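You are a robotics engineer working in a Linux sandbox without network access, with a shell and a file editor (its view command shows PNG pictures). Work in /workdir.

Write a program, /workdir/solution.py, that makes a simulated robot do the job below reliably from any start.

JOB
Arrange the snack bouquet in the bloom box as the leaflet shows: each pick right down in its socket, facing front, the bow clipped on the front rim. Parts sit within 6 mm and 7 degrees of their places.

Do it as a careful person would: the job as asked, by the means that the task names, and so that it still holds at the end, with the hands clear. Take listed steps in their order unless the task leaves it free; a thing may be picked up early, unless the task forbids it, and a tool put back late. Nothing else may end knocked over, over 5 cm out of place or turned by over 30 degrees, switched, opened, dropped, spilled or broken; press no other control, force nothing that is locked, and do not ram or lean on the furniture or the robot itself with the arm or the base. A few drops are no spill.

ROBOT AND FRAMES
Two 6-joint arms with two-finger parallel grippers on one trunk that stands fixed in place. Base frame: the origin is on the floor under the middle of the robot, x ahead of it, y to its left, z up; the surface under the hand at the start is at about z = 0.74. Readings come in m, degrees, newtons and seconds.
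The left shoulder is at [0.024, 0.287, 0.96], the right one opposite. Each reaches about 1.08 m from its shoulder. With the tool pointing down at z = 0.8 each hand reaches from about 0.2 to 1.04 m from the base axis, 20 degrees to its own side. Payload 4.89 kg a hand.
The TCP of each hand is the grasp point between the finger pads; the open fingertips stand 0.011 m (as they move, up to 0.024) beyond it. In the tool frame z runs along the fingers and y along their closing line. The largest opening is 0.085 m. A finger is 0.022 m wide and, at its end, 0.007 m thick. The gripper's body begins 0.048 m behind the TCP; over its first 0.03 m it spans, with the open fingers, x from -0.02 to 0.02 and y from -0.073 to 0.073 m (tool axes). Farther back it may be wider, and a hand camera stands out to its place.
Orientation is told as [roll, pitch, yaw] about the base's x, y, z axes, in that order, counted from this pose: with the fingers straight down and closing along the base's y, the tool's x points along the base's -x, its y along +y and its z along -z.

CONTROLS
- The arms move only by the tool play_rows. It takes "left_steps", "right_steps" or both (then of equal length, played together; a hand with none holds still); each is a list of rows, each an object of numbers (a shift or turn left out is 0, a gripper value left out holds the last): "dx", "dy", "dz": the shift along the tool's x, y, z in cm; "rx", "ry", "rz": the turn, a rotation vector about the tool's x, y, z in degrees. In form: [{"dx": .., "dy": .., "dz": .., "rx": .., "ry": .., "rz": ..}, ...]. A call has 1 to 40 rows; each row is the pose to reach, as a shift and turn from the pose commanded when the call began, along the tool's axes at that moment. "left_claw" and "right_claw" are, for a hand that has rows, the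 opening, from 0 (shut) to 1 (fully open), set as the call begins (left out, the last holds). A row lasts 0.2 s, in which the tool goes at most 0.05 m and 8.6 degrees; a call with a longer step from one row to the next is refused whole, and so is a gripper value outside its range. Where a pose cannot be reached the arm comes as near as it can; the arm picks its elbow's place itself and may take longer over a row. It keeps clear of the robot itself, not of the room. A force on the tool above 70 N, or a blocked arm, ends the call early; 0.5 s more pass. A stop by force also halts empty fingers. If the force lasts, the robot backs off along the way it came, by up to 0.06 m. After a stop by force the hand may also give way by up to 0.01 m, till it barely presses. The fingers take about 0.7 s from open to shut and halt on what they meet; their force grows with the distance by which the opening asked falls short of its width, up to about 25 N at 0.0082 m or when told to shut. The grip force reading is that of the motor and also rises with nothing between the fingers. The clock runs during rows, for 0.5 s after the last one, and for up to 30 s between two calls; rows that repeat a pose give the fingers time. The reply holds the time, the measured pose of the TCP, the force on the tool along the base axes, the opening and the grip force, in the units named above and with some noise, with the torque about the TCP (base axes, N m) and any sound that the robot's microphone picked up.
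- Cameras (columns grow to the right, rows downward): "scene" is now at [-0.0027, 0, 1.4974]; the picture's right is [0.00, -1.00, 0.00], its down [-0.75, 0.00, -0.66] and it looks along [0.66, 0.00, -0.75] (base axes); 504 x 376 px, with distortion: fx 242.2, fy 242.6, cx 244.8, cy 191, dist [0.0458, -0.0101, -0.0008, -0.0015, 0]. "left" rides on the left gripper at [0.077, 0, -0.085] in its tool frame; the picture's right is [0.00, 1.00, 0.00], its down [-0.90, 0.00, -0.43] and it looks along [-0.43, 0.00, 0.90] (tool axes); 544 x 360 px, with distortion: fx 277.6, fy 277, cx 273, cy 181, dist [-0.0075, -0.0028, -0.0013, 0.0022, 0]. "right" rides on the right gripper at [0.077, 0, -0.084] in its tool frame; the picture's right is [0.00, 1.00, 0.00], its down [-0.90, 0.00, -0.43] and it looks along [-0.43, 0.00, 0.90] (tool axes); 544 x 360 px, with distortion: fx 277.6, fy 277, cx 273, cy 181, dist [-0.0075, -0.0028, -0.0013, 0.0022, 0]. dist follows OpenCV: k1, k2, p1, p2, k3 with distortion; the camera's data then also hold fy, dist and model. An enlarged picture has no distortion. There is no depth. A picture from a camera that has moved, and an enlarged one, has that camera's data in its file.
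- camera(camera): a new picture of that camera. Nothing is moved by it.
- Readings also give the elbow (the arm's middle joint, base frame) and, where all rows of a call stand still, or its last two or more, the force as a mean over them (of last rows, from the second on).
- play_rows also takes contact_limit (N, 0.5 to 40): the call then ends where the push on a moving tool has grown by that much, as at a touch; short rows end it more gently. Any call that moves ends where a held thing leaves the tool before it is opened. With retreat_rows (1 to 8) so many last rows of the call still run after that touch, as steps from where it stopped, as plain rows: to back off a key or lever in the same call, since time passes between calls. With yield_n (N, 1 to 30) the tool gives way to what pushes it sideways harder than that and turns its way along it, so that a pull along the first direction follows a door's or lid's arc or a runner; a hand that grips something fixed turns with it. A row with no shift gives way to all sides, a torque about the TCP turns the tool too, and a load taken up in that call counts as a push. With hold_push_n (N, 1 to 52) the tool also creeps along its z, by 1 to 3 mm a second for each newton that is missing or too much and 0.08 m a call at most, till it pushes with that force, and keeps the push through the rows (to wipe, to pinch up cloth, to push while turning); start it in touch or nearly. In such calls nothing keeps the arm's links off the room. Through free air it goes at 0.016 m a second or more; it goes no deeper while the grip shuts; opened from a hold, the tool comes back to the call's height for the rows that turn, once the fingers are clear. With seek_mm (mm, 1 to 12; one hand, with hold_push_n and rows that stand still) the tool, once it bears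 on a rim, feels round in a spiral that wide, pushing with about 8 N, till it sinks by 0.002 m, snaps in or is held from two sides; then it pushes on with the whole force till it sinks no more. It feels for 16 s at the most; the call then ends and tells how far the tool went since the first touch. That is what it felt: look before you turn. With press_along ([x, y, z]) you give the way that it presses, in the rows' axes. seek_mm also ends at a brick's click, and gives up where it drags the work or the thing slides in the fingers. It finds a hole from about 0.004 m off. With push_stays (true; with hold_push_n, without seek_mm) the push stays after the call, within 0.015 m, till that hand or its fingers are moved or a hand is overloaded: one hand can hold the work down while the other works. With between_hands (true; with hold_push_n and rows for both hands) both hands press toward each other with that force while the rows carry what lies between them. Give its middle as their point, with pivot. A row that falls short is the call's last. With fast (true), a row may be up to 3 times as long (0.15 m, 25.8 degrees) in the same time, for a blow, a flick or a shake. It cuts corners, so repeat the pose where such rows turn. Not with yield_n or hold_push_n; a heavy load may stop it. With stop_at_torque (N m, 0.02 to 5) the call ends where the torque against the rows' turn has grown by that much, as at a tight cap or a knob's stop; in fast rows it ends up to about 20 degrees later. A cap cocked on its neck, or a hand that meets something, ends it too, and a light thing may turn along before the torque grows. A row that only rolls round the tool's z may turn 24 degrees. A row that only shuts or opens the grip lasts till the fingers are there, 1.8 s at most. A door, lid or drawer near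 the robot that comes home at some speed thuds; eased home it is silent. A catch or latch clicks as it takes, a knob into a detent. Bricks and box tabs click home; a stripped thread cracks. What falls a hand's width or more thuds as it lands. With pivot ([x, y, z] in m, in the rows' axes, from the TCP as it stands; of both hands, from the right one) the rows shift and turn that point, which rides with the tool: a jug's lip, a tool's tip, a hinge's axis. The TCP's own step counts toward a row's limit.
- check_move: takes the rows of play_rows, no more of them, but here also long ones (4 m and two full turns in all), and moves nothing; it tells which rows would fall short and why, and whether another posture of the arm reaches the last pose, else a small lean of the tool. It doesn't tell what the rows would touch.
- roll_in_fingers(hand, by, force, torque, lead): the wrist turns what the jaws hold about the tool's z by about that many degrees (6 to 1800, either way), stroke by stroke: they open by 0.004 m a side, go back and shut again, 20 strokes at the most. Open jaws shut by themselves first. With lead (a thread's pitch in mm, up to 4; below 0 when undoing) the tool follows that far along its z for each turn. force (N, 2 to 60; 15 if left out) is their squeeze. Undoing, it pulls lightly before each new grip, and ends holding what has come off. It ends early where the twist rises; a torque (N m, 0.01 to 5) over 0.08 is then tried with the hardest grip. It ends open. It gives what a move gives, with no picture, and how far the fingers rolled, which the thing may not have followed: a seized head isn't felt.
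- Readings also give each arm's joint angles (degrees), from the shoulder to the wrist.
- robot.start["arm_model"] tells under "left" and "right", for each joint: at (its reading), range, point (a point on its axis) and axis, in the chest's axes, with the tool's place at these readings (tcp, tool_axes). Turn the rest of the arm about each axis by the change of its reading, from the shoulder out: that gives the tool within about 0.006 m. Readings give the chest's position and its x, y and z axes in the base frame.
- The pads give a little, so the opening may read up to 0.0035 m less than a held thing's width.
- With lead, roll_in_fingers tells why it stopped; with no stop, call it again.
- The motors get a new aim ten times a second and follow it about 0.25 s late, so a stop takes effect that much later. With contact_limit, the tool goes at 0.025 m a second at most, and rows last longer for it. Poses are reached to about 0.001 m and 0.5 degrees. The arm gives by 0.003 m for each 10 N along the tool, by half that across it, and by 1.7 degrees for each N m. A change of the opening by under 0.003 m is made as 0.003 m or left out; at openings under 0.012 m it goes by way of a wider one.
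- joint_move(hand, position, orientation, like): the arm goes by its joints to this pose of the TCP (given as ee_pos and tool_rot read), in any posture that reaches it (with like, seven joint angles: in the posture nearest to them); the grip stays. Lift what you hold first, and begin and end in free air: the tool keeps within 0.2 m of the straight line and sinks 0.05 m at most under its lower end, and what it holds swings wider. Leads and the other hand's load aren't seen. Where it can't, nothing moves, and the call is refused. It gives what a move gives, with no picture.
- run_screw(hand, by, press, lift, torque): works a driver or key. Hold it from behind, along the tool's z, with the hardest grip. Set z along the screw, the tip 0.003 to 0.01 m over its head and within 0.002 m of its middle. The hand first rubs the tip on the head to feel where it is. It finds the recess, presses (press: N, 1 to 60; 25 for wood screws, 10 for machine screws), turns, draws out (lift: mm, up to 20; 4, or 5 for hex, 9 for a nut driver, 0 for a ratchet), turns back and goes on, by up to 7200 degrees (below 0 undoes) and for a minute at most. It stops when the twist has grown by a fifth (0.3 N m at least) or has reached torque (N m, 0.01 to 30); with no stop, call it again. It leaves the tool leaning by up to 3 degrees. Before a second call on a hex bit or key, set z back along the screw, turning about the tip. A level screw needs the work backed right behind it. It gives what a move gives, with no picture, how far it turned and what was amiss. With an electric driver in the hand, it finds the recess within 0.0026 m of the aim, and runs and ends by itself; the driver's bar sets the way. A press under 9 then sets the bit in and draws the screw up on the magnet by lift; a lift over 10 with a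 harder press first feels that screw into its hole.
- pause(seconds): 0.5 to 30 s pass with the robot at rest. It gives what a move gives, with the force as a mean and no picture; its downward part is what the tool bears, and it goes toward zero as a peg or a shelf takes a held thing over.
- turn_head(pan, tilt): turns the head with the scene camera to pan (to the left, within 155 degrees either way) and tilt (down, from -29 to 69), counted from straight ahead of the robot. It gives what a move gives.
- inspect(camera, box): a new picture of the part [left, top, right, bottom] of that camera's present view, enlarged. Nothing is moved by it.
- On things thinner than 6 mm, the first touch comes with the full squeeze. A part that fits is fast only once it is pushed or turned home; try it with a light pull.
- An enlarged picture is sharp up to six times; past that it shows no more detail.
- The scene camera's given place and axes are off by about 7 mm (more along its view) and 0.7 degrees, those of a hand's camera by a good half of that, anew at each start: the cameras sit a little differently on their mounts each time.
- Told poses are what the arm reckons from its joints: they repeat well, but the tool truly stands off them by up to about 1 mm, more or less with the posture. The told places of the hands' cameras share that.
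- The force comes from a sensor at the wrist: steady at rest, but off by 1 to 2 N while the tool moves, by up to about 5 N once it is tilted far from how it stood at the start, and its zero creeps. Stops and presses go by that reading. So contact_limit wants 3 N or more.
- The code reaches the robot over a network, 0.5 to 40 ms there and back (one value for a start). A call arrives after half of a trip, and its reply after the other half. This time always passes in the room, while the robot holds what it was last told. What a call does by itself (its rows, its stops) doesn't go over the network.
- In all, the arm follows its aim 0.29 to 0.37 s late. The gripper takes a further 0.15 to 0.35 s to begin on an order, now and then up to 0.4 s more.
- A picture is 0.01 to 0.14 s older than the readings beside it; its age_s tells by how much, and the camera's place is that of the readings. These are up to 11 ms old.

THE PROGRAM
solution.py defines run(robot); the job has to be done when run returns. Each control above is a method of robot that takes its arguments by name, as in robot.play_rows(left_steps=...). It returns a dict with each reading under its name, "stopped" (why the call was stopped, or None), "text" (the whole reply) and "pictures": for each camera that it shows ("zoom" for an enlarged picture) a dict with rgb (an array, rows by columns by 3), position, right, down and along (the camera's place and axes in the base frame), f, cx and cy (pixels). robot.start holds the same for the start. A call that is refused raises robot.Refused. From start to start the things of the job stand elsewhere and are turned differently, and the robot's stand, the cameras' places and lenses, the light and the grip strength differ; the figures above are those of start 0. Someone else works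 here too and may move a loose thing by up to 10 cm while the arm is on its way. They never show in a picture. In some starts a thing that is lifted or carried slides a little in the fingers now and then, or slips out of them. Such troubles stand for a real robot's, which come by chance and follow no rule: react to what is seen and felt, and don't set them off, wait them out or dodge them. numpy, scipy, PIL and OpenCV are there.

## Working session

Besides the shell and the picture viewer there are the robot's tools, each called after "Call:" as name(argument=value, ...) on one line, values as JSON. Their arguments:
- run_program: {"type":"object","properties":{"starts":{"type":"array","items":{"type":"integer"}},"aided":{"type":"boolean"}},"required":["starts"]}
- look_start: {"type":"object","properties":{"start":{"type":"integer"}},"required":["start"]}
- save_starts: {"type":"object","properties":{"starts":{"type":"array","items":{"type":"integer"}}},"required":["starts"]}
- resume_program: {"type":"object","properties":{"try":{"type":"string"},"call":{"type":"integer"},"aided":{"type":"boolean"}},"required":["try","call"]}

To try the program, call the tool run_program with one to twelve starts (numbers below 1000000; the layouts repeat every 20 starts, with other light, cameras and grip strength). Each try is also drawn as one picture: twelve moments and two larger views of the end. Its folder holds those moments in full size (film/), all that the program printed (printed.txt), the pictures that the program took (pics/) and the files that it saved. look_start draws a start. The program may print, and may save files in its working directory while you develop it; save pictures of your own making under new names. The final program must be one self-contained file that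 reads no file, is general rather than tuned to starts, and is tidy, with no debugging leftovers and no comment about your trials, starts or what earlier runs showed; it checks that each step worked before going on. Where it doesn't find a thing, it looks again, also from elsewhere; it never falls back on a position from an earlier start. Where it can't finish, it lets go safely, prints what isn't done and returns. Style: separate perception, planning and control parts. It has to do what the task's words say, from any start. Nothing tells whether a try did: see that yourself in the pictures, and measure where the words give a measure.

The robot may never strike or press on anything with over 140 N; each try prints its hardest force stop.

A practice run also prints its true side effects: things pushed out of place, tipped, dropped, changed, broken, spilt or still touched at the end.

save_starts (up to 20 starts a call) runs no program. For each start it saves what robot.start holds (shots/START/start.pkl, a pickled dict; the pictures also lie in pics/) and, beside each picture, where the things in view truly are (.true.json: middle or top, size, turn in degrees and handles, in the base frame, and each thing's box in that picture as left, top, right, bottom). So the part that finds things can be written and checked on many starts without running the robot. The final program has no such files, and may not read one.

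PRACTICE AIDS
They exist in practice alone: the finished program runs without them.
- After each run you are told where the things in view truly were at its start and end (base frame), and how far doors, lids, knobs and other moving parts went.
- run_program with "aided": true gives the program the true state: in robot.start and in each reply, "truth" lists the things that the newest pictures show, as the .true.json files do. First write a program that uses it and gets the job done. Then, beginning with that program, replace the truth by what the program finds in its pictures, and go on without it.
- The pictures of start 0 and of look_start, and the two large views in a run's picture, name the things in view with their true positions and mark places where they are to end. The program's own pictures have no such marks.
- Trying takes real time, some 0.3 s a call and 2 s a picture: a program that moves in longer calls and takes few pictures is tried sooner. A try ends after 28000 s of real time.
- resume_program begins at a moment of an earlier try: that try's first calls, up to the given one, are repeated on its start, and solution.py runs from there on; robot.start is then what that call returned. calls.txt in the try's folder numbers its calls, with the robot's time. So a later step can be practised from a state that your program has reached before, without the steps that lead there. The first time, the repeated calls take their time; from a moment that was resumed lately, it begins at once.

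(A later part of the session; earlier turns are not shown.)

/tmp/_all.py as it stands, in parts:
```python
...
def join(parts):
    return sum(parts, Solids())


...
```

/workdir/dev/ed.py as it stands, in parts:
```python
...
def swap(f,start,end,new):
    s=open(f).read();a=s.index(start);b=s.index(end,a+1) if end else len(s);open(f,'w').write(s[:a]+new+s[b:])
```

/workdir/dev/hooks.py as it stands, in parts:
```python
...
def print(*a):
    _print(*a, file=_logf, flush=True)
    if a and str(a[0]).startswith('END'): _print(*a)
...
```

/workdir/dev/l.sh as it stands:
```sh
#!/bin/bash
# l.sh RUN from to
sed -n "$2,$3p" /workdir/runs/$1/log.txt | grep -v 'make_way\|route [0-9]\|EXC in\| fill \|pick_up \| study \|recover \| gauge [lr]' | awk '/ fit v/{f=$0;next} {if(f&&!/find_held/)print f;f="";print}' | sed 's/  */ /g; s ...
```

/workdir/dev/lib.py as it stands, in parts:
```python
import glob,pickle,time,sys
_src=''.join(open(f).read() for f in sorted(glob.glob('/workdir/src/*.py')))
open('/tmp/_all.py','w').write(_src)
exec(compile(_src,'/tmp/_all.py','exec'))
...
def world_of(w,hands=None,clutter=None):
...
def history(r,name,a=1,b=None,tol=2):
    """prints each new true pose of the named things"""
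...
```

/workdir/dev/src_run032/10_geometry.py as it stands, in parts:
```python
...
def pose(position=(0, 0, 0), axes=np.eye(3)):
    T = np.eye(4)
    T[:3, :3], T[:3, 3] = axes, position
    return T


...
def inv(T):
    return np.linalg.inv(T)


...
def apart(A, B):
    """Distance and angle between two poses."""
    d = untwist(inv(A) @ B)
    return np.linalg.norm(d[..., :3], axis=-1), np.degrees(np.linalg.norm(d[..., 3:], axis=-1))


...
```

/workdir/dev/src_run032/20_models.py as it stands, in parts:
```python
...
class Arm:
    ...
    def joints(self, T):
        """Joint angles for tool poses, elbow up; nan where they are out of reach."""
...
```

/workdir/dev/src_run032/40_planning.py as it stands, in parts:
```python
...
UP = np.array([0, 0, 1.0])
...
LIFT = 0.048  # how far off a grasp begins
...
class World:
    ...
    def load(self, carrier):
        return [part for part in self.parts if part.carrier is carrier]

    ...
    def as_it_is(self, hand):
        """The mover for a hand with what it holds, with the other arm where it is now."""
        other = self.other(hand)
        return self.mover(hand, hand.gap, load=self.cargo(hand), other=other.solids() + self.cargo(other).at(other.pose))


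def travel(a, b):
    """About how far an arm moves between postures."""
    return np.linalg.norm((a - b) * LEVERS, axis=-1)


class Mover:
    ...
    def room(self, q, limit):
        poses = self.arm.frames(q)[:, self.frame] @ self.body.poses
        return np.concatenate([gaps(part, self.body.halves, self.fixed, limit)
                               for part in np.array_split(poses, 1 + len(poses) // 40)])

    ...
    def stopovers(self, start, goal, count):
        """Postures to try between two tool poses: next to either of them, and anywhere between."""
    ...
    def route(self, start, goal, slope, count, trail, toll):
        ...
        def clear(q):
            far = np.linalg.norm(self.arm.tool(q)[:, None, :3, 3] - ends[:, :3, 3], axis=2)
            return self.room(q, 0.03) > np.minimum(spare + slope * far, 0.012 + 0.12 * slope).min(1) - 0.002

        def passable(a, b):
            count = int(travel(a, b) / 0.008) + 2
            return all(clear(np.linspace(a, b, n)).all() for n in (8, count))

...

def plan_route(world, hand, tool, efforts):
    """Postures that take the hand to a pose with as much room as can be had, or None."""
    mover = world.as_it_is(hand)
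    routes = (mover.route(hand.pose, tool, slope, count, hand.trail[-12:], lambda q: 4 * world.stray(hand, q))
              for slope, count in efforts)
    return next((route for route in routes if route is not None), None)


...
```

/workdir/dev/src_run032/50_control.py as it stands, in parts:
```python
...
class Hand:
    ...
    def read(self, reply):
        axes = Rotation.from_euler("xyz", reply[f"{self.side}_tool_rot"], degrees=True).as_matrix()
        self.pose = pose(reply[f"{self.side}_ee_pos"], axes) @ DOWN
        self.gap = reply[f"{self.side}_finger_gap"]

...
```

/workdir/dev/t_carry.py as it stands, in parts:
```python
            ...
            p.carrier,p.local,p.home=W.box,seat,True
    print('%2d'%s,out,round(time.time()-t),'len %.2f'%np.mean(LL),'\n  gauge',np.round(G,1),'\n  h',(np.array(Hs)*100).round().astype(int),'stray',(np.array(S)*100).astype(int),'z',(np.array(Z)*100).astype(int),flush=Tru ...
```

```bash
cd /workdir && sed -n 300,470p src/40_planning*
```

```text
    return costs.min(), world.hands[side], grips[k]


def gauge_views(world, hand, kind, tool, place):
    """The cost of two poses from which the other hand's camera sees a part that the hand holds at a place, and the poses.

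    They look across its foot, about at right angles to each other: aslant at a pick, along the slot of the bow.
    """
    helper, holder, points = world.other(hand), hand.solids(tool), apply(place, kind.foot)
    mover = world.mover(helper, helper.gap, other=holder + kind.solids.at(place))
    stands = world.things(*world.hands)
    tools, eyes, cost = outlooks(mover, points, holder + stands + kind.solids.only("").at(place), (45, 60), (0.23, 0.27))
    if not len(tools):
        return np.inf, []
    rays, q = unit(apply(inv(place), eyes) - kind.foot.mean(0)), helper.arm.joints(tools)
    bearings = unit(rays[:, :2])
    cost += [stands.hide(eye, 2.5 * points - 1.5 * eye).mean() for eye in eyes]
    cost += 6 * ramp(np.abs(rays[:, 2]), 0.6, 0.95) + 0.2 * travel(q, helper.arm.joints(helper.home))
    first, both = (30 * bearings[:, 1] ** 2, cost) if kind is BOW else (0, cost + 4 * ramp(np.abs(rays[:, 1]), 0.5, 0.15))
    pairs = (first + both)[:, None] + both + 8 * (bearings @ bearings.T) ** 4 + 0.5 * travel(q[:, None], q)
    return pairs.min(), tools[list(np.unravel_index(pairs.argmin(), pairs.shape))]


def plan_station(world, hand, part, goal):
    """A tool pose over bare table, on the way to the goal, where the other hand can look at the held part."""
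    points = np.concatenate([world.bare + UP * height for height in (0.06, 0.1, 0.17)])
    places = placed(points, turn("z", np.arange(0, 360, 30)))
    tools = places @ inv(part.local)
    detour = sum(travel(hand.arm.joints(tools), hand.arm.joints(T)) for T in (hand.pose, goal))
    rank = np.repeat(np.tile(np.arange(len(world.bare)), 3), 12)
    cost = (world.carrier(hand).strain(tools[:, None], 0.025, 0.05) + np.nan_to_num(detour)
            + 0.05 * rank + 8 * places[:, 2, 3])
    totals = {k: cost[k] + gauge_views(world, hand, part.model, tools[k], places[k])[0]
              for k in np.argsort(cost)[:120:4] if np.isfinite(cost[k])}
    if not np.isfinite(min(totals.values(), default=np.inf)):
        raise NoWay(f"no room to look at the {part.model.name} in the hand")
    return tools[min(totals, key=totals.get)]


def plan_laying(world, hand, part):
    """The tool pose that puts a held part on bare table, as low as the hand can get it."""
    body = (gripper(hand.gap + 0.016) + world.cargo(hand)).corners()
    turns = turn("z", np.arange(0, 360, 30))[:, None] @ turn("x", np.arange(-90, 91, 15)) @ pose(-part.model.hold)
    tools = placed(world.bare[:6], turns.reshape(-1, 4, 4)) @ inv(part.local)
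    tools[:, 2, 3] += TABLE - apply(tools, body)[..., 2].min(1)
    heights = apply(tools @ part.local, part.model.head)[..., 2].mean(1) - TABLE
    cost = (world.carrier(hand).strain((pose(UP * LIFT) @ tools)[:, None], 0.025, 0.04) + 40 * heights
            + np.where(hand.arm.allows(hand.arm.joints(tools)), 0, np.inf) + 0.1 * np.repeat(np.arange(6), len(tools) // 6))
    if np.isinf(cost.min()):
        raise NoWay(f"no room to lay the {part.model.name} down")
    return tools[cost.argmin()]


def straddles_rim(place):
    """Whether the bow, at a place in the box's frame, has only to be pressed down."""
    distance, angle = apart(place @ shift(z=-0.008), RIM)
    across, along = np.abs(place - RIM)[(1, 0), 3]
    return distance < 0.012 and angle < 13 and across < 0.0055 and along < 0.005


def plan_press(world, bow, seat):
    """The hand, and its pose in the box's frame, whose shut fingertips bear on the top of the bow once that is home."""
    box, options = world.box, list(itertools.product(range(14, 64, 7), (0, -12, 12), (0, 90, 180, 270)))
    presses = np.array([seat @ shift(0, -0.005, 0.0007) @ turn("y", roll) @ turn("x", lean)
                        @ shift(y=0.011 if spin % 180 else 0.007) @ turn("z", spin) @ DOWN @ shift(z=-fingertip(0))
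                        for lean, roll, spin in options])
    series = box.pose @ placed(np.outer((0, 0.5, 1), BEFORE_PRESS * UP)) @ presses[:, None]
    picks = join(part.solids() for part in world.load(box) if part is not bow)
    costs = np.array([world.mover(hand, 0, box).strain(series, 0.002)
                      + Mover(hand.arm, gripper(0), picks).strain(series, -0.011, 0.008)
                      + world.mover(hand, 0).strain(box.pose @ pose(BEFORE_PRESS) @ presses[:, None], 0.001, 0.01)
                      + 0.5 * np.nan_to_num(travel(hand.arm.joints(series[:, 0]), hand.arm.joints(hand.pose)))
                      + [abs(roll) / 12 for _, roll, _ in options] for hand in world.hands])
    if np.isinf(costs.min()):
        raise NoWay("no room to press the bow down")
    side, k = np.unravel_index(costs.argmin(), costs.shape)
    return world.hands[side], presses[k]


def plan_pinch(world, hand, part):
    """Ways to pinch a loose part from above by its stick, head or clip: (cost, grip, width, opening), the best first."""
    kind, along = part.model, part.pose[:3, 2]
    across = unit(np.cross(UP, along))
    level = pose(part.pose[:3, 3], np.column_stack([along, across, np.cross(along, across)]))
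    others = world.things(*world.hands, part) + world.clutter + TRUNK + world.other(hand).solids(world.other(hand).home)
    others, head = others[others.colours != "wood"], part.solids().only("").grown(-0.002)
    ground = (TABLETOP + join(rack.solids().only("wood") for rack in world.racks)).at(shift(z=-0.0045))  # is felt for
    if kind is BOW:
        holds = [(0.018, 0.0, (-0.008, -0.012), (0.004, 0.002), others + head, 0.0)]
    else:
        holds = [(0.008, 0.0, np.arange(0.014, kind.bare - 0.0105, 0.006), np.arange(0.002, 0.0105, 0.002), others + head, 1.0)]
    if kind in (COCONUT, WAFER) and abs(part.pose[2, 0]) < 0.5:
        holds.append((2 * kind.solids.halves[-1, 0], -0.007, kind.bare + np.array([0.02, 0.034]), (0.007, 0.004, 0.002), others, 0.0))
    if kind is not BOW and abs(part.pose[2, 0]) > 0.6:  # on edge, its head can be taken by the faces
        holds.append((kind.thickness, kind.hold[1], np.linspace(kind.bare + 0.015, kind.hold[2], 3),
                      np.array([0.016, 0.01]) - kind.head[:, 0].max(), others, 2.0))
    ways = []
    for (width, y, heights, depths, fixed, base), spare in itertools.product(holds, (0.014, 0.007)):
        z, depth, lean, tilt, side = np.array(list(itertools.product(
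            heights, depths, range(-45, 46, 15), (0, -12, 12, -24, 24), (0, 180)))).T
        tools = (pose(part.pose[:3, 1] * y) @ level @ twist(np.outer(z, np.eye(6)[0]) - np.outer(depth, np.eye(6)[2]))
                 @ turn("x", tilt) @ turn("y", lean) @ turn("z", side) @ DOWN @ shift(z=-fingertip(width)))
        cost = base + np.abs(lean) / 30 + np.abs(tilt) / 8 + 250 * (max(depths) - depth) + 10 * np.abs(z - 0.03) + 0.008 / spare
        cost += part.misses * RANDOM.random(len(cost))
        for gap in (width, width + spare):
            cost[np.isinf(Mover(hand.arm, gripper(gap), ground).strain(tools[:, None], 0.0003 + 0.003 * (tilt != 0)))] = np.inf
        tools, cost = tools[np.isfinite(cost)], cost[np.isfinite(cost)]
        series = tools[:, None] @ placed(np.outer((0, -0.01, -0.025, -LIFT), UP))
        cost += Mover(hand.arm, gripper(width + spare) + jaws(width), fixed).strain(series, 0.0005, 0.008)
        ways += [(c, inv(part.pose) @ tool, width, width + spare) for c, tool in zip(cost, tools) if np.isfinite(c)]
    return sorted(ways, key=lambda way: way[0])


def plan_taking(world, giver, kind, tool, place, grips, costs, room=0.005):
    """The cost and the grip with which the other hand takes a part that the giver holds at a place."""
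    taking = world.mover(world.other(giver), kind.opening, other=giver.solids(tool, 0.03))
    tools = np.stack([backed_off(place @ grips, place[:3, 2], d) for d in (0, LIFT / 2, LIFT)], 1)
    total = costs + taking.strain(tools, room, 0.02)
    return total.min(), grips[total.argmin()]


def plan_meeting(world, giver, kind, pinch, grips, costs):
    """Where the giver offers a pinched part to the other hand: the cost and the pick's pose."""
    taker, best = world.other(giver), (np.inf, None)
    turns = turn("z", np.arange(0, 360, 30))[:, None] @ turn("x", np.array([-60, -45, -30, 30, 45, 60])) @ pose(-kind.hold)
    places = placed(np.concatenate([world.bare[:4] + UP * height for height in (0.17, 0.25)]), turns.reshape(-1, 4, 4))
    giving = world.mover(giver, 0.01, load=kind.solids.at(inv(pinch)))
    offer = giving.strain((places @ pinch)[:, None], 0.025, 0.05) + 5 * (places[:, 2, 3] - TABLE)
    lean = 2 * (1 - places[:, 2, 2]) - 1.5 * places[:, 1, 2] * taker.arm.sign
    for k in np.argsort(offer + lean)[:16]:
        if np.isfinite(offer[k]):
            cost = offer[k] + plan_taking(world, giver, kind, places[k] @ pinch, places[k], grips, costs)[0]
            if cost < best[0] and kind is not BOW:
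                cost += gauge_views(world, giver, kind, places[k] @ pinch, places[k])[0] / 2
            if cost < best[0]:
                best = cost, places[k]
    return best


def plan_rescue(world, part, seat):
    """For a lying part: the hand that pinches it for the other one, its grip, the width gripped and the opening; or None."""
    plans = []
    for giver in world.hands:
        grips, costs = box_grips(world, world.other(giver), part, seat)
        for cost, pinch, *gaps_used in plan_pinch(world, giver, part)[:6]:
            meeting = plan_meeting(world, giver, part.model, pinch, grips, costs)[0]
            plans.append((cost + min(meeting, DETOUR), giver, pinch, *gaps_used))
            if np.isfinite(meeting):
                break
    return min(plans, key=lambda plan: plan[0])[1:] if plans else None


def plan_drag(world, part):
    """The hand, the pose where its shut fingertips touch a lying part, and the shift that draws it into the open; or None."""
    others, body = world.things(*world.hands, part) + world.clutter, part.solids().at(shift(z=0.005))
    head, foot = apply(part.pose, part.model.head).mean(0), apply(part.pose, part.model.foot)
    top = head + UP * (0.05 - 0.05 * min(part.solids().grown(0.002).hits(head + 0.05 * UP, head[None]).min(), 1))
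    leans = np.array([turn("y", a) @ turn("x", b) for a, b in ((0, 0), (25, 0), (-25, 0), (0, 25), (0, -25))])
    tools = (pose(top) @ turn("z", np.arange(0, 360, 30))[:, None] @ leans @ DOWN @ shift(z=-fingertip(0))).reshape(-1, 4, 4)
    steps, plans = [], []
    for step in apply(turn("z", np.arange(0, 360, 15)), spots((20, 45, 80), 0, 0)).reshape(-1, 3):
        room = gaps(placed(np.outer(np.linspace(0, 1, 10), step))[:, None] @ body.poses, body.halves, others, 0.01)
        if room.min() > min(room[0], 0) - 0.002:
            openness = sum(min(others.distance(foot + step + UP * height).min() / height, 1) for height in (0.02, 0.07))
            steps.append((6 * np.linalg.norm(head + step - world.bare[0]) - openness + 0.2 * part.misses * RANDOM.random(), step))
    for (cost, step), hand in itertools.product(sorted(steps, key=lambda each: each[0])[:12], world.hands):
        way = placed(np.vstack([UP * 0.03, UP * 0.004 + np.outer(np.linspace(0, 1, 6), step)]))
        strain = world.mover(hand, 0, part).strain(way @ tools[:, None], 0.002, 0.01)
        plans.append((4 * cost + strain.min(), hand, tools[strain.argmin()], step))
    plans = [plan for plan in plans if np.isfinite(plan[0])]
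    return min(plans, key=lambda plan: plan[0])[1:] if plans else None
```

```bash
cd /workdir && cat > dev/mk_routes.py <<'E'
exec(open('/workdir/dev/lib.py').read())
P=[]
for r in sorted(sum((glob.glob('/workdir/runs/%s*'%a) for a in sys.argv[1:]),[])):
    try:e=pickle.load(open(r+'/end.pk','rb'))
    except: continue
    L=open(r+'/log.txt').read().split('\n')
    ts=[int(l.split()[0]) for l in L if ' route None' in l and '0.0s' not in l]
    D=[]
    for f in sorted(glob.glob(r+'/v*.pk')):
        d=pickle.load(open(f,'rb'));D.append({k:d[k] for k in('t','world','hands')})
    for n,(a,b) in enumerate(zip(D,D[1:])):
        k=sum(a['t']-.5<=t<=b['t']+.5 for t in ts)
        if not k or len(a['world']['things'])<3: continue
        A=world_of(a['world'],a['hands'],e['clutter']);B=world_of(b['world'],b['hands'],e['clutter'])
        for i in (0,1):
            s,g=A.hands[i].pose,B.hands[i].pose
            if apart(s,g)[0]<.01: continue
            ld_=B.load(B.hands[i])
            if ld_ and not A.load(A.hands[i]):
                c=[p for p in A.parts if p.model is ld_[0].model and not p.home and all(apart(p.pose,o.pose)[0]>.004 for o in B.parts)]
                if not c or c[0].carrier in A.hands: continue
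                s=pose(UP*LIFT)@c[0].pose@inv(ld_[0].local)
            hands=dict(b['hands']);side=B.hands[i].side;hands[side]=(s,*hands[side][1:])
            o=B.hands[1-i]
            if not B.load(o): hands[o.side]=(o.home,*hands[o.side][1:])
            W=world_of(b['world'],hands,e['clutter']);h=W.hands[i];m=W.as_it_is(h)
            q=h.arm.joints(np.array([s,g]))
            if not np.isfinite(q).all() or m.room(q,.03).min()<-.003: continue
            if m.room(np.linspace(*q,30),.03).min()>.01: continue
            P.append(dict(name='%s v%d %s k%d'%(r.split('/')[-1],n+1,side[0],k),world=b['world'],hands=hands,clutter=e['clutter'],i=i,goal=g,k=k))
print(len(P));pickle.dump(P,open('/workdir/dev/routes.pk','wb'))
E
python3 dev/mk_routes.py 028 029 031 032; grep -n 'def gaps' -A32 src/10_geometry.py; grep -n 'class Arm' -A62 src/20_models.py
```

```text
123
150:def gaps(poses, halves, fixed, limit):
151-    """Least gap, up to limit, from moving cuboids (states x cuboids) to fixed ones, for each state.
152-
153-    Thick moving cuboids are an arm's links, and count as rounded.
154-    """
155-    least = np.full(len(poses), float(limit))
156-    radius = np.where(halves.min(1) > 0.035, halves.min(1), 0)
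157-    reach = np.einsum("smij,mj->smi", np.abs(poses[..., :3, :3]), halves) + limit
158-    low, high = poses[..., :3, 3] - reach, poses[..., :3, 3] + reach
159-    size = np.einsum("nij,nj->ni", np.abs(fixed.poses[:, :3, :3]), fixed.halves)
160-    fixed_low, fixed_high = fixed.poses[:, :3, 3] - size, fixed.poses[:, :3, 3] + size
161-    m, n = np.nonzero(((low.min(0)[:, None] < fixed_high) & (high.max(0)[:, None] > fixed_low)).all(2))
162-    s, k = np.nonzero(((low[:, m] < fixed_high[n]) & (high[:, m] > fixed_low[n])).all(2))
163-    if len(s):
164-        A, B = poses[s, m[k]], fixed.poses[n[k]]
165-        a, b = np.swapaxes(A[:, :3, :3], 1, 2), np.swapaxes(B[:, :3, :3], 1, 2)
166-        axes = np.concatenate([a, b, unit(np.cross(a[:, :, None], b[:, None]).reshape(-1, 9, 3))], 1)
167-        spread = (np.abs(axes @ A[:, :3, :3]) @ (halves - radius[:, None])[m[k], :, None] + radius[m[k], None, None]
168-                  + np.abs(axes @ B[:, :3, :3]) @ fixed.halves[n[k], :, None])
169-        gap = (np.abs(axes @ (A - B)[:, :3, 3:]) - spread)[..., 0]
170-        np.minimum.at(least, s, np.where(axes.any(2), gap, -np.inf).max(1))
171-    return least
190:class Arm:
191-    """The kinematics of one arm."""
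192-    UPPER, LOWER, INSET, WRIST, HAND = 0.425, 0.392, 0.134, 0.1, 0.242
193-    LOW, HIGH = np.array([-120, -45, 14, -50, 20, -171]), np.array([120, 105, 156, 215, 147, 171])
194-
195-    def __init__(self, side):
196-        self.sign = 1 if side == "left" else -1
197-        self.base = shift(0.06, 0.42 * self.sign, 0.96)
198-        inward = -self.sign
199-        self.links = (block(62, (70 * inward, 205 * inward), (-62, 487)) + block(42, (-35 * inward, 49 * inward), (-50, 434))
200-                      + block(42, (-56 * inward, 168 * inward), 42) + block((-52, 152), 42, 42)).grown(NUMB)
201-
202-    def frames(self, q):
203-        """Poses of the four links and of the tool."""
204-        q, g = np.moveaxis(q, -1, 0), self.sign
205-        upper = self.base @ turn("z", -g * q[0]) @ turn("y", q[1])
206-        lower = upper @ shift(z=self.UPPER) @ turn("y", q[2])
207-        first = lower @ shift(z=self.LOWER) @ turn("y", -q[3])
208-        second = first @ shift(y=-g * self.INSET)
209-        tool = second @ shift(self.WRIST) @ turn("x", g * (q[4] - 90)) @ turn("z", g * q[5]) @ DOWN @ shift(z=self.HAND)
210-        return np.stack([upper, lower, first, second, tool], -3)
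211-
212-    def tool(self, q):
213-        return self.frames(q)[..., -1, :, :]
214-
215-    def joints(self, T):
216-        """Joint angles for tool poses, elbow up; nan where they are out of reach."""
217-        g, x, z = self.sign, T[..., :3, 0], T[..., :3, 2]
218-        wrist = T[..., :3, 3] - self.HAND * z - self.base[:3, 3]
219-        with np.errstate(invalid="ignore"):
220-            heading = (np.arctan2(wrist[..., 1], wrist[..., 0])
221-                       + g * np.arcsin(self.INSET / np.hypot(wrist[..., 0], wrist[..., 1])))
222-            c, s = np.cos(heading), np.sin(heading)
223-            pitch = np.arctan2(-z[..., 0] * c - z[..., 1] * s, -z[..., 2])
224-            w = np.stack([np.cos(pitch) * c, np.cos(pitch) * s, -np.sin(pitch)], -1)
225-            wrist = wrist - self.WRIST * w
226-            u, v = wrist[..., 0] * c + wrist[..., 1] * s, wrist[..., 2]
227-            stretch = (u * u + v * v - self.UPPER ** 2 - self.LOWER ** 2) / (2 * self.UPPER * self.LOWER)
228-            elbow = np.arccos(stretch - np.clip(stretch - 1, 0, 0.05))
229-            shoulder = np.arctan2(u, v) - np.arctan2(self.LOWER * np.sin(elbow), self.UPPER + self.LOWER * np.cos(elbow))
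230-            sway = np.arccos(g * (z[..., 0] * s - z[..., 1] * c))
231-            roll = np.arctan2(g * (x * np.cross(z, w)).sum(-1), -(x * w).sum(-1))
232-        return np.degrees(np.stack([-g * heading, shoulder, elbow, shoulder + elbow - pitch, sway, roll], -1))
233-
234-    def allows(self, q):
235-        return ((q >= self.LOW) & (q <= self.HIGH)).all(-1)
236-
237-
238-class Thing:
239-    """A model at its place: on the table, or riding on a carrier (a rack, the box or a hand)."""
240-
241-    def __init__(self, model, local, carrier=None):
242-        self.model, self.local, self.carrier = model, local, carrier
243-        self.misses = 0       # how often the fingers have missed it, or it has missed its seat
244-        self.pinched = False  # it is held in a way that does not take it to its seat
245-        self.home = False     # it has been pushed right down in its seat
246-        self.checked = False  # and has been seen there afterwards
247-        self.doubted = False  # it may have been moved
248-
249-    @property
250-    def pose(self):
251-        return self.local if self.carrier is None else self.carrier.pose @ self.local
252-
```

```bash
cd /workdir && python3 - <<'E'
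import sys;sys.path.insert(0,'/workdir/dev');from ed import *
swap(L,'''        def passable(a, b):''','''def plan_route(''','''        def snag(a, b, spacing):
            q = np.linspace(a, b, int(travel(a, b) / spacing) + 4)
            q = q[~clear(q)]
            return q[len(q) // 2] if len(q) else None

        if snag(*nodes, 0.008) is None:
            return nodes
        more = np.unique(np.vstack([self.stopovers(start, goal, count), *trail]), axis=0)
        nodes = np.vstack([nodes, more[clear(more)]])
        return shortest_way(nodes, toll(nodes), snag, 2 * count)


def shortest_way(nodes, tolls, snag, tries):
    """Postures from the first node to the second, or None. Legs are tested as needed; those near a snag get dearer."""
    lengths = travel(nodes[:, None], nodes) + 1e-9
    cost, proven = lengths ** 1.2 + 0.06 + tolls, set()
    for _ in range(tries):
        total, after = dijkstra(cost, indices=1, return_predecessors=True)
        if np.isinf(total[0]):
            break
        path = [0]
        while path[-1] != 1:
            path.append(after[path[-1]])
        for spacing, (a, b) in itertools.product((0.05, 0.008), zip(path, path[1:])):
            where = None if (spacing, a, b) in proven else snag(nodes[a], nodes[b], spacing)
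            if where is not None:
                break
            proven.add((spacing, a, b))
        else:
            return nodes[path]
        squares = travel(nodes, where) ** 2
        along = (squares[:, None] - squares) / (2 * lengths) + lengths / 2
        beside = squares[:, None] - along ** 2 + (along - np.clip(along, 0, lengths)) ** 2
        cost += SN[0] / (1 + beside / SN[1] ** 2) ** 2
        cost[a, b] = cost[b, a] = np.inf
    return None


SN = [0.3, 0.04]


''')
E
grep -n 'def plan_route' -B4 -A3 src/40_planning.py; cat dev/ed.py
cat > dev/t_routes.py <<'E'
import sys
t=open('/workdir/dev/lib.py').read().replace('/workdir/src/','/workdir/%s/'%sys.argv[1]).replace('/tmp/_all.py','/tmp/_all%d.py'%len(sys.argv[1]));exec(t)
if len(sys.argv)>3: SN[:]=map(float,sys.argv[3:])
P=pickle.load(open('/workdir/dev/routes.pk','rb'));P=sorted(P,key=lambda p:-p['k'])[:int(sys.argv[2])]
R=[]
for p in P:
    W=world_of(p['world'],p['hands'],p['clutter']);h=W.hands[p['i']];t=time.process_time();ln=np.nan
    for e,eff in enumerate([(0.15, 120), (0.1, 300), (0.05, 400), (0.0, 400),None]):
        if eff is None: break
        r=plan_route(W,h,p['goal'],[eff])
        if r is not None: ln=travel(r[1:],r[:-1]).sum();break
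    R.append((e,time.process_time()-t,ln))
R=np.array(R);print(sys.argv[1:],''.join(str(int(e)) for e in R[:,0]),np.bincount(R[:,0].astype(int),minlength=5),'t %.0f'%R[:,1].sum(),'len %.2f'%np.nanmean(R[:,2]))
print([p['name'] for p,r in zip(P,R) if r[0]>=3])
E
(OMP_NUM_THREADS=1 timeout 550 python3 dev/t_routes.py dev/src_run031 50 &  OMP_NUM_THREADS=1 timeout 550 python3 dev/t_routes.py src 50; wait)
```

```text
188-
189-SN = [0.3, 0.04]
190-
191-
192:def plan_route(world, hand, tool, efforts):
193-    """Postures that take the hand to a pose with as much room as can be had, or None."""
194-    mover = world.as_it_is(hand)
195-    routes = (mover.route(hand.pose, tool, slope, count, hand.trail[-12:], lambda q: 4 * world.stray(hand, q))
G,M,P,L,C=['/workdir/src/%s.py'%n for n in('10_geometry','20_models','30_perception','40_planning','50_control')]
H='/workdir/dev/hooks.py'
def sub(f,a,b):
    s=open(f).read();assert s.count(a)==1,(f,s.count(a),a);open(f,'w').write(s.replace(a,b))
def swap(f,start,end,new):
    s=open(f).read();a=s.index(start);b=s.index(end,a+1) if end else len(s);open(f,'w').write(s[:a]+new+s[b:])
['src', '50'] 00000000000000011000000000001000100000000000000000 [46  4  0  0  0] t 15 len 1.23
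[]
['dev/src_run031', '50'] 00000000000100011200000000003342102031000100000010 [36  7  3  3  1] t 43 len 1.20
['028_start62 v149 l k3', '028_start64 v129 l k3', '028_start66 v118 r k3', '031_start86 v202 r k3']
```

```bash
cd /workdir && export OMP_NUM_THREADS=1; (python3 dev/t_routes.py src 123 .3 .04 &  python3 dev/t_routes.py src 123 .1 .04; wait;python3 dev/t_routes.py src 123 .3 .02 &  python3 dev/t_routes.py src 123 .15 .08; wait)
```

```text
['src', '123', '.3', '.04'] 000000000000000110000000000010001000000000000000000000000000000000001000010010000100000000000111000001010000100000000000000 [109  14   0   0   0] t 46 len 1.23
[]
['src', '123', '.1', '.04'] 000000000000000120000010000000012010000001010000000100000000000000001000010000000100100000000122100001010000110000000000000 [102  17   4   0   0] t 76 len 1.17
[]
['src', '123', '.15', '.08'] 000000000000000110000000000010001000000000000000000000000000000000001000010010000100010000100011000000000000010000000000001 [109  14   0   0   0] t 36 len 1.27
[]
['src', '123', '.3', '.02'] 200000000001001210001020103100003011010102010000001100000000000000002012110011200100140001111212001000010000100000000000101 [81 30  9  2  1] t 218 len 1.14
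['032_start95 v300 l k4', '028_start69 v95 l k3', '031_start79 v208 l k1']
```

```bash
cd /workdir && python3 - <<'E'
import sys;sys.path.insert(0,'/workdir/dev');from ed import *
sub(L,'SN[0] / (1 + beside / SN[1] ** 2) ** 2','0.25 / (1 + beside / 0.05 ** 2) ** 2')
sub(L,'SN = [0.3, 0.04]\n\n\n','')
exec(open('/workdir/dev/lib.py').read())
history('032_start95','money',166,330,4)
E
grep -n 'def presence' -A16 src/30_perception.py; grep -n 'def find_standing' -A18 src/30_perception.py; grep -n 'def signs_of' -A5 src/*
```

```text
v166 t2032 money pi [311, -35, 742, -92, 90]
v166 t2032 money pi [371, -34, 918, -150, 0]
v167 t2041 money pi [522, 20, 1097, 163, 18]
v168 t2045 money pi [563, 20, 936, 162, 18]
v169 t2094 money pi [548, 24, 890, 162, 18]
v179 t2184 money pi [371, -81, 902, 0, 31]
v179 t2184 money pi [372, -84, 907, 0, 31]
v182 t2238 money pi [376, -64, 929, -122, 5]
v185 t2253 money pi [468, 49, 1150, 163, 0]
v186 t2258 money pi [469, 49, 945, 163, 0]
v187 t2284 money pi [369, -35, 960, -150, 1]
v192 t2330 money pi [369, -70, 961, -150, 0]
v195 t2345 money pi [466, 52, 1155, 166, 0]
v196 t2349 money pi [468, 50, 951, 166, 0]
v197 t2376 money pi [370, -105, 922, -150, 1]
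v202 t2424 money pi [335, -104, 920, -151, 0]
v207 t2471 money pi [369, -106, 921, -121, 2]
v207 t2471 money pi [364, -105, 925, -117, 2]
v212 t2520 money pi [365, -103, 925, -147, 1]
v217 t2583 money pi [467, 46, 896, 158, 0]
v217 t2583 money pi [599, 20, 823, 21, 118]
v259 t2945 money pi [596, 20, 822, 34, 118]
v263 t2988 money pi [465, 41, 896, 154, 0]
v263 t2988 money pi [602, -9, 839, -4, 121]
v263 t2988 money pi [542, 8, 890, 159, 19]
v264 t3001 money pi [348, -7, 896, 90, 0]
v264 t3001 money pi [382, -127, 946, -10, 119]
v264 t3001 money pi [350, -91, 890, 94, 19]
v267 t3058 money pi [389, -265, 742, -176, 90]
v270 t3077 money pi [342, -8, 896, 88, 1]
v270 t3077 money pi [344, -93, 890, 94, 19]
v272 t3085 money pi [353, 19, 896, 90, 1]
v272 t3085 money pi [358, -61, 891, 93, 16]
v276 t3108 money pi [366, 14, 896, 97, 1]
v276 t3108 money pi [383, -66, 891, 99, 17]
v277 t3143 money pi [361, 18, 896, 94, 1]
v277 t3143 money pi [474, -95, 918, 26, 45]
v277 t3143 money pi [370, -62, 891, 95, 17]
v280 t3199 money pi [347, 17, 897, 94, 6]
v280 t3199 money pi [421, -5, 942, -150, 40]
v283 t3215 money pi [427, 49, 1170, 159, 44]
v284 t3219 money pi [459, 27, 1170, 159, 44]
v286 t3232 money pi [445, 21, 1165, 157, 39]
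v287 t3237 money pi [449, 31, 1162, 157, 36]
v288 t3258 money pi [346, 16, 896, 84, 0]
v288 t3258 money pi [344, -91, 921, -94, 19]
v288 t3258 money pi [335, -64, 890, 86, 18]
v291 t3281 money pi [434, 71, 1121, 86, 16]
v291 t3281 money pi [321, -73, 906, 84, 20]
v292 t3286 money pi [400, 62, 1120, 86, 16]
v296 t3323 money pi [367, -173, 891, 170, 8]
v299 t3341 money pi [390, 72, 1146, 74, 18]
v300 t3351 money pi [350, 111, 936, 74, 18]
v301 t3396 money pi [369, -174, 917, -10, 0]
v302 t3418 money pi [459, 1, 918, -10, 0]
v316 t3547 money pi [305, -202, 742, -29, 90]
373:def presence(views, part, screen):
374-    """How much of what should show of a part does show, from 0 to 1. What can't be seen counts in its favour."""
375-    leans = turn("y", np.arange(-4, 5))[:, None] @ turn("x", np.arange(-3, 4, 1.5))
376-    poses = part.pose @ leans.reshape(-1, 4, 4)
377-    found, seen = np.full(len(poses), 2.0), 2.0
378-    for view, (colours, _, points) in itertools.product(views, part.model.signs):
379-        pixels = view.project(apply(part.pose, points))
380-        clear = ((pixels > 0) & (pixels < view.hue.shape[::-1])).all(1)
381-        clear &= ~(view.known + screen).hide(view.pose[:3, 3], apply(part.pose, points))
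382-        for name, weight in sides(colours, inv(view.pose) @ part.pose):
383-            if name != "plain":
384-                found += weight * sample(view.colour(name), view.project(apply(poses, points))) @ clear
385-                seen += weight * clear.sum()
386-    return found.max() / seen
387-
388-
389-def surface_points(views):
323:def find_standing(views, kind, sockets, screen):
324-    """The pose of a pick that stands in one of the sockets, right down or not; None if it doesn't show."""
325-    poses = (sockets[:, None] @ placed(spots(0, 0, np.arange(0, 17, 2)))).reshape(-1, 4, 4)
326-    best = likeliest(views, kind.signs + kind.pattern[4:], poses, 0.002, 1)[0]
327-    return best if presence(views, Thing(kind, best), screen) > 0.7 else None
328-
329-
330-def find_held(views, part, tool, gap):
331-    """The pose of a part in the fingers, where it may have slid between the pads; None if it doesn't show."""
332-    kind, pads = part.model, tool @ shift(z=fingertip(gap) - 0.012)
333-    guesses = squared(part, pads, gap) if part.pinched else part.pose[None]
334-    solids, pattern = squeezed(kind, tool[:3, 1] @ guesses[0, :3, :3], gap)
335-    pattern = pattern if part.pinched or kind is BOW else pattern[:3]
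336-    slides = RANDOM.normal(size=(6000, 6)) * spread_of((0.009, 0.002, 0.009), (3, 12, 3)) * RANDOM.random((6000, 1))
337-    guesses = ((pads @ twist(slides) @ inv(pads))[:, None] @ guesses).reshape(-1, 4, 4)
338-    searched, score = search(views, pattern, guesses, spread_of(0.002, (2, 2, 0)))
339-
340-    def best_fit(starts, reach):
341-        fits = [fit(views, solids, start, spread_of(0.003, (4, 4, 1)), reach, step=MM) for start in starts]
src/30_perception.py:369:def signs_of(part):
src/30_perception.py-370-    return apply(part.pose, np.vstack([points for _, _, points in part.model.signs]))
src/30_perception.py-371-
src/30_perception.py-372-
src/30_perception.py-373-def presence(views, part, screen):
src/30_perception.py-374-    """How much of what should show of a part does show, from 0 to 1. What can't be seen counts in its favour."""
```

```bash
cd /workdir && bash dev/l.sh 032_start90 198 262 150; echo ....; bash dev/l.sh 032_start90 455 500 120;  echo ....; sed -n 640,668p runs/032_start90/log.txt | cut -c1-150; echo ...;  bash dev/l.sh 032_start90 750 810 120
```

```text
 865 find_held v83-85 owl -> <[685. -34. 802.] 31> 
 865 gauge moved [0.76 1.47 2.7 ] [ 0.61 -0.31 0.76] gap 1.0
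 878 fit v86-86 -> Fit([541.62 105.07 740. ] 42.1 sh 0.85 n 410) 
 882 DROP owl <[534. 154. 931.] 45>
 884 SOUND thud, thud
Trouble: injected drop.
 886 closed right 0.0 26.2 [-1.1, -0.2, 0.2]
 886 lose owl
 893 DROP fake move flower rack <[ 556. -226. 740.] -89> <[ 606. -223. 740.] -96>
 908 presence v87-89 owl -> 0.138 
 908 find_standing v87-89 owl -> 
 908 hunt owl
 924 find_loose v90-92 owl -> (<[720. 308. 749.] -42> 0.284) 
 949 find_loose v93-95 owl -> (<[725. 320. 759.] -41> 0.636) 
 949 fit v93-95 -> Fit([724.65 318.49 760.04] -40.7 sh 0.92 n 229) 
 972 find_loose v96-98 owl -> (<[725. 321. 759.] -41> 0.660) 
 972 fit v96-98 -> Fit([725.36 319.38 759.17] -40.5 sh 0.91 n 274) 
 972 plan_rescue owl -> 
 972 plan_drag owl -> (left <[677. 245. 785.] -30>) 
 972 drag owl left
 978 closed left 0.0 18.8 [-0.7, 0.8, 0.5]
 1020 find_loose v99-101 owl -> (<[723. 321. 757.] -40> 0.658) 
 1020 fit v99-101 -> Fit([724.22 320.22 758.39] -40.4 sh 0.96 n 267) 
 1020 plan_rescue owl -> 
 1020 plan_drag owl -> (left <[676. 246. 783.] -30>) 
 1020 drag owl left
 1026 closed left 0.0 18.8 [-0.8, 0.3, 0.4]
 1040 touch, left [ 0.72 1.04 19.74] F [-0.8, -0.2, 0.4] gap 0.0
 1044 STOP stopped in row 16 (left hand): the arm was blocked (forearm on something outside); the commanded pose is now the measured one
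Trouble: stopped in row 16 (left hand): the arm was blocked (forearm on something outside); the commanded pose is now the measured one.
 1044 find_again bloom box
 1044 park left
 1044 route None 0.15 1.0s [13.86 30. ]
 1059 park right
 1060 find_stand v102-102 bloom box -> (<[538. 106. 740.] 42> 0.484) 
 1079 find_stand v103-105 bloom box -> (<[542. 106. 740.] 43> 0.383) 
 1079 fit v103-105 -> Fit([541.12 105.58 740. ] 42.2 sh 0.91 n 1362) 
 1079 find_again flower rack
 1079 park left
 1085 park right
 1086 find_stand v106-106 flower rack -> (<[ 556. -225. 740.] -89> 0.719) 
 1100 find_stand v107-109 flower rack -> (<[ 557. -229. 740.] -87> 0.627) 
 1100 fit v107-109 -> Fit([ 556.55 -226.73 740. ] -88.6 sh 0.94 n 785) 
 1100 find_again snack rack
 1100 park left
 1100 park right
 1107 find_stand v110-110 snack rack -> (<[612. 336. 740.] -92> 0.227) 
 1118 find_stand v111-113 snack rack -> (<[610. 331. 740.] -94> 0.135) 
 1118 fit v111-113 -> Fit([614.99 331.91 740. ] -92.8 sh 0.88 n 406) 
 1142 find_loose v114-116 owl -> (<[724. 321. 758.] -40> 0.660) 
....
 2052 find_held v180-182 coconut -> <[439. -69. 840.] -119> 
 2052 gauge moved [ 0.09 -0.82 -0.34] [-0.35 -0.4 0.77] gap 14.0
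 2067 DROP fake bump
Trouble: injected bump.
 2069 closed left 14.0 31.5 [0.5, 1.2, 0.3]
 2069 find_again bloom box
 2069 park left
 2071 park right
 2072 find_stand v183-183 bloom box -> (<[537. 107. 740.] 41> 0.021) 
 2083 find_stand v184-185 bloom box -> (<[540. 103. 740.] 41> 0.094) 
 2083 fit v184-185 -> Fit([541.32 105.37 740. ] 42.1 sh 0.87 n 304) 
 2083 find_again flower rack
 2083 park left
 2086 park right
 2092 find_stand v186-186 flower rack -> (<[ 556. -225. 740.] -89> 0.718) 
 2104 find_stand v187-189 flower rack -> (<[ 557. -227. 740.] -86> 0.615) 
 2104 fit v187-189 -> Fit([ 556.7 -226.61 740. ] -88.6 sh 0.93 n 798) 
 2104 find_again snack rack
 2104 park left
 2106 park right
 2112 find_stand v190-190 snack rack -> (<[614. 333. 740.] -93> 0.816) 
Trouble: no place to look from.
 2122 closed left 14.0 31.6 [0.8, 1.4, 0.4]
 2122 find_again snack rack
 2122 park left
 2124 park right
 2132 find_stand v192-192 snack rack -> (<[613. 333. 740.] -94> 0.816) 
Trouble: no place to look from.
 2142 closed left 14.0 31.8 [0.9, 1.0, 0.3]
 2142 find_again snack rack
 2142 park left
 2144 park right
 2153 find_stand v194-194 snack rack -> (<[613. 333. 740.] -93> 0.815) 
 2161 find_again snack rack
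 2161 park left
 2163 park right
 2172 find_stand v196-196 snack rack -> (<[614. 333. 740.] -93> 0.814) 
....
 2744 c1033    route None 0.1 6.5s [29.89 30.  ]
 2754 c1034    route None 0.1 6.8s [29.89 30.  ]
 2754 c1034    route None 0.05 14.2s [29.89 30.  ]
 2754 c1034    route None 0.0 14.2s [29.89 30.  ]
 2754 c1034    EXC in set_in NoWay no free way for the left hand
 2754 c1034   EXC in fill NoWay no free way for the left hand
Trouble: no free way for the left hand.
 2786 c1035  closed left 1.0 24.6 [0.4, 1.7, 0.9]
 2786 c1035  fill money
 2786 c1035   set_in left money
 2786 c1035    route None 0.15 1.0s [29.79 30.  ]
 2786 c1035    route None 0.1 6.4s [29.79 30.  ]
 2795 c1036    route None 0.1 6.5s [29.79 30.  ]
 2795 c1036    route None 0.05 13.8s [29.79 30.  ]
 2795 c1036    route None 0.0 15.3s [29.79 30.  ]
 2795 c1036    EXC in set_in NoWay no free way for the left hand
 2795 c1036   EXC in fill NoWay no free way for the left hand
Trouble: no free way for the left hand.
 2827 c1037  closed left 1.0 25.0 [0.7, 1.6, 1.0]
 2827 c1037  lay_down left money
 2827 c1037   route 5 0.15 0.3s [29.79 30.  ]
 2847 c1042   lose money
 2853 c1044   STOP stopped in row 12 (left hand): the arm was blocked (forearm on something outside); the commanded pose is now the measured one
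 2853 c1044   EXC in lay_down Bump stopped in row 12 (left hand): the arm was blocked (forearm on something outside); the commanded pose is now the me
Trouble: stopped in row 12 (left hand): the arm was blocked (forearm on something outside); the commanded pose is now the measured one.
 2853 c1044  find_again bloom box
 2853 c1044   park left
 2863 c1047   park right
 2864 c1049   find_stand v245-245 bloom box -> (<[595. 135. 740.] 11> 0.005) 
...
 3226 take right bow
 3240 fit v285-285 -> Fit([ 555.77 -227.28 740. ] -88.6 sh 0.87 n 215) 
 3240 find_on_post -> <[ 465. -182. 800.] -89> 
 3251 closed right 56.7 31.7 [-0.9, -0.2, 3.1]
 3255 set_in right bow
 3284 find_held v287-289 bow -> <[580. -70. 840.] -2> 
 3284 gauge moved [ 0.08 0.32 -0.28] [ 1.08 0.46 -1.86] gap 56.7
 3299 fit v291-291 -> Fit([541.91 105.27 740. ] 42.0 sh 1.00 n 39) 
 3307 force [ 0.5 -1. 0.2]
 3313 force [-3. -5.1 22.9]
 3316 force [ 4. -1.5 6.7]
 3319 force [ 4.2 -1.6 2.5]
 3323 force [ 1.9 -1.6 -1.4]
 3328 press_home bow
 3328 plan_press bow -> (right <[ -0. -79. 86.] 180>) 
 3337 closed right 0.0 19.2 [-1.1, 1.2, 1.0]
 3342 fit v292-292 -> Fit([538.74 105.04 740. ] 42.0 sh 0.90 n 146) 
 3352 touch, left [ 0.59 -31.68 17.01] F [-0.6, 0.9, 1.6] gap 0.0
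 3355 touch, left [ 0.79 -31.32 17.28] F [-0.1, 0.8, 0.9] gap 0.0
 3359 touch, left [ 0.81 -30.81 17.41] F [0.0, -0.1, 3.3] gap 0.0
 3360 touch, left [ 0.72 -31.27 17.35] F [0.1, 0.7, 2.0] gap 0.0
Trouble: the bow did not go home.
 3372 press_home bow
 3372 plan_press bow -> (right <[ -0. -79. 86.] 180>) 
 3374 fit v293-293 -> Fit([538.83 105.06 740. ] 42.1 sh 0.85 n 129) 
 3385 touch, left [ 0.36 -25.97 14.56] F [-0.6, 2.6, 0.4] gap 0.0
 3388 touch, left [ 0.35 -25.81 14.66] F [-0.1, 0.4, 1.8] gap 0.0
 3394 touch, left [ 1.68 -17.6 12.1 ] F [-2.4, 1.0, 3.6] gap 0.0
 3399 audit 
 3422 fit v294-297 -> Fit([539.99 106.79 740. ] 42.1 sh 0.86 n 614) 
 3422 presence v294-297 bow -> 0.848 
 3422 finish 
END [] cpu 312
```

```bash
cd /workdir && grep -n ' 104[0-9] c' runs/032_start90/log.txt | head -4 | cut -c1-100; sed -n '1040,1047p' runs/032_start90/calls.txt | cut -c1-200; grep -l 'forearm\|upper arm\|something outside' runs/*/log.txt; sed -n 1,70p dev/hooks.py | cut -c1-220
```

```text
233: 1040 c418     touch, left [ 0.72  1.04 19.74] F [-0.8, -0.2, 0.4] gap 0.0
234: 1044 c419     STOP stopped in row 16 (left hand): the arm was blocked (forearm on something out
235: 1044 c419     EXC in drag Bump stopped in row 16 (left hand): the arm was blocked (forearm on s
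236: 1044 c419    EXC in pick_up Bump stopped in row 16 (left hand): the arm was blocked (forearm on
1040 2835.6 s play_rows
1041 2841.5 s play_rows
1042 2847.2 s play_rows
1043 2849.2 s play_rows
1044 2852.8 s play_rows
1045 2856.8 s play_rows
1046 2860.3 s play_rows
1047 2862.8 s play_rows
runs/020_start5/log.txt
runs/032_start90/log.txt


# ---------------- development hooks (not part of the final program) ----------------
import pickle, time, traceback, zlib
np.set_printoptions(precision=2, suppress=True, linewidth=170)
LOG = {'n': 0, 'truth': None, 'depth': 0, 't': 0, 'views': [], 'moves': []}
def _yaw(T): return np.degrees(np.arctan2(T[1, 0], T[0, 0]))
_logf = open('log.txt', 'w'); _print = print
def print(*a):
    _print(*a, file=_logf, flush=True)
    if a and str(a[0]).startswith('END'): _print(*a)
def _p(*a): print('%5.0f c%d' % (LOG['t'], LOG.get('calls', 0)), ' ' * LOG['depth'], *a)
class Spy:
    def __init__(s, r): s.r = r; s.start = r.start; LOG['truth'] = r.start.get('truth'); s.calls = 0
    def __getattr__(s, name):
        f = getattr(s.r, name)
        if name == 'Refused': return f
        def g(**k):
            o = f(**k); s.calls += 1; LOG['calls'] = s.calls; LOG['t'] = o.get('time', LOG['t']); LOG['last'] = o
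            if o.get('truth'): LOG['truth'] = o['truth']
            if o.get('stopped') and 'as much as was' not in o['stopped']: _p('STOP', o['stopped'][:250])
            for key in o:
                if 'sound' in key or 'heard' in key: _p('SOUND', o[key])
            return o
        return g
_view_init = View.__init__
def _vi(s, picture, camera, known, slack=0.4 * MM):
    _view_init(s, picture, camera, known, slack); LOG['n'] += 1; s.id = LOG['n']
    d = {k: v for k, v in picture.items() if k != 'rgb'}; d['png'] = cv2.imencode('.png', picture['rgb'])[1].tobytes()
    pickle.dump(dict(pic=d, cam=camera.name, mount=camera.mount, casts=list(camera.casts), known=(known.poses.astype('f4'), known.halves.astype('f4'), known.colours), slack=slack, truth=LOG['truth'], t=LOG['t'],
                     hands={h.side: (h.pose, h.gap) for h in JOB.hands}, world=_world()), open('v%03d.pk' % s.id, 'wb'))
View.__init__ = _vi
def _name(c): return None if c is None else c.side if isinstance(c, Hand) else c.model.name
def _world():
    W = JOB.world
    return dict(things=[(t.model.name, t.local, _name(t.carrier), t.home, t.pinched) for t in [W.box] + W.racks + W.parts if t], bare=W.bare, missing=[(p.model.name, p.pose[:3, 3]) for p in W.missing])
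def _short(x):
    if isinstance(x, (Thing,)): return x.model.name
    if isinstance(x, Model): return x.name
    if isinstance(x, Hand): return x.side
    if isinstance(x, list) and x and isinstance(x[0], View): return 'v%d-%d' % (x[0].id, x[-1].id)
    if isinstance(x, Fit): return 'Fit(%s %.1f sh %.2f n %d%s)' % (x.pose[:3, 3] * 1000, _yaw(x.pose), x.share, x.visible, ' mount %s' % (untwist(x.mount) * 1000) if abs(untwist(x.mount)).max() > 0 else '')
    if isinstance(x, np.ndarray) and x.shape == (4, 4): return '<%s %.0f>' % ((x[:3, 3] * 1000).round(0), _yaw(x))
    if isinstance(x, (float, np.floating)): return '%.3f' % x
    if isinstance(x, bool): return str(x)
    if isinstance(x, tuple): return '(' + ' '.join(filter(None, map(_short, x))) + ')'
    return ''
def _wrap(f, nest):
    def g(*a, **k):
        head = f.__name__ + ' ' + ' '.join(filter(None, (_short(x) for x in a if not isinstance(x, (np.ndarray, float, tuple)))))
        if nest: _p(head); LOG['depth'] += 1
        t = time.process_time()
        try: r = f(*a, **k)
        except Exception as e:
            _p('EXC in', f.__name__, type(e).__name__, str(e)[:150])
            if not isinstance(e, Trouble) and not hasattr(e, 'seen'): e.seen = 1; traceback.print_exc(file=_logf)
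            raise
        finally: LOG['depth'] -= nest
        if not nest: _p(head, '->', _short(r), '[%.0fs]' % (time.process_time() - t) if time.process_time() - t > 3 else '')
        return r
    g.__name__ = f.__name__
    return g
for _n in 'fit find_stand find_on_post find_on_rim find_bow find_loose find_standing find_held plan_rescue plan_drag plan_press presence'.split(): globals()[_n] = _wrap(globals()[_n], 0)
for _n in [n for n, f in vars(Job).items() if callable(f) and n not in ('__init__', 'move', 'rest', 'open_to', 'arms', 'nearest_hand', 'look_round', 'overview', 'locate', 'map_clutter', 'watch', 'grasp', 'search_for', 's
_job_init = Job.__init__
def _ji(s, robot):
    global JOB
    JOB = s; _job_init(s, robot)
Job.__init__ = _ji
_route = Mover.route
```

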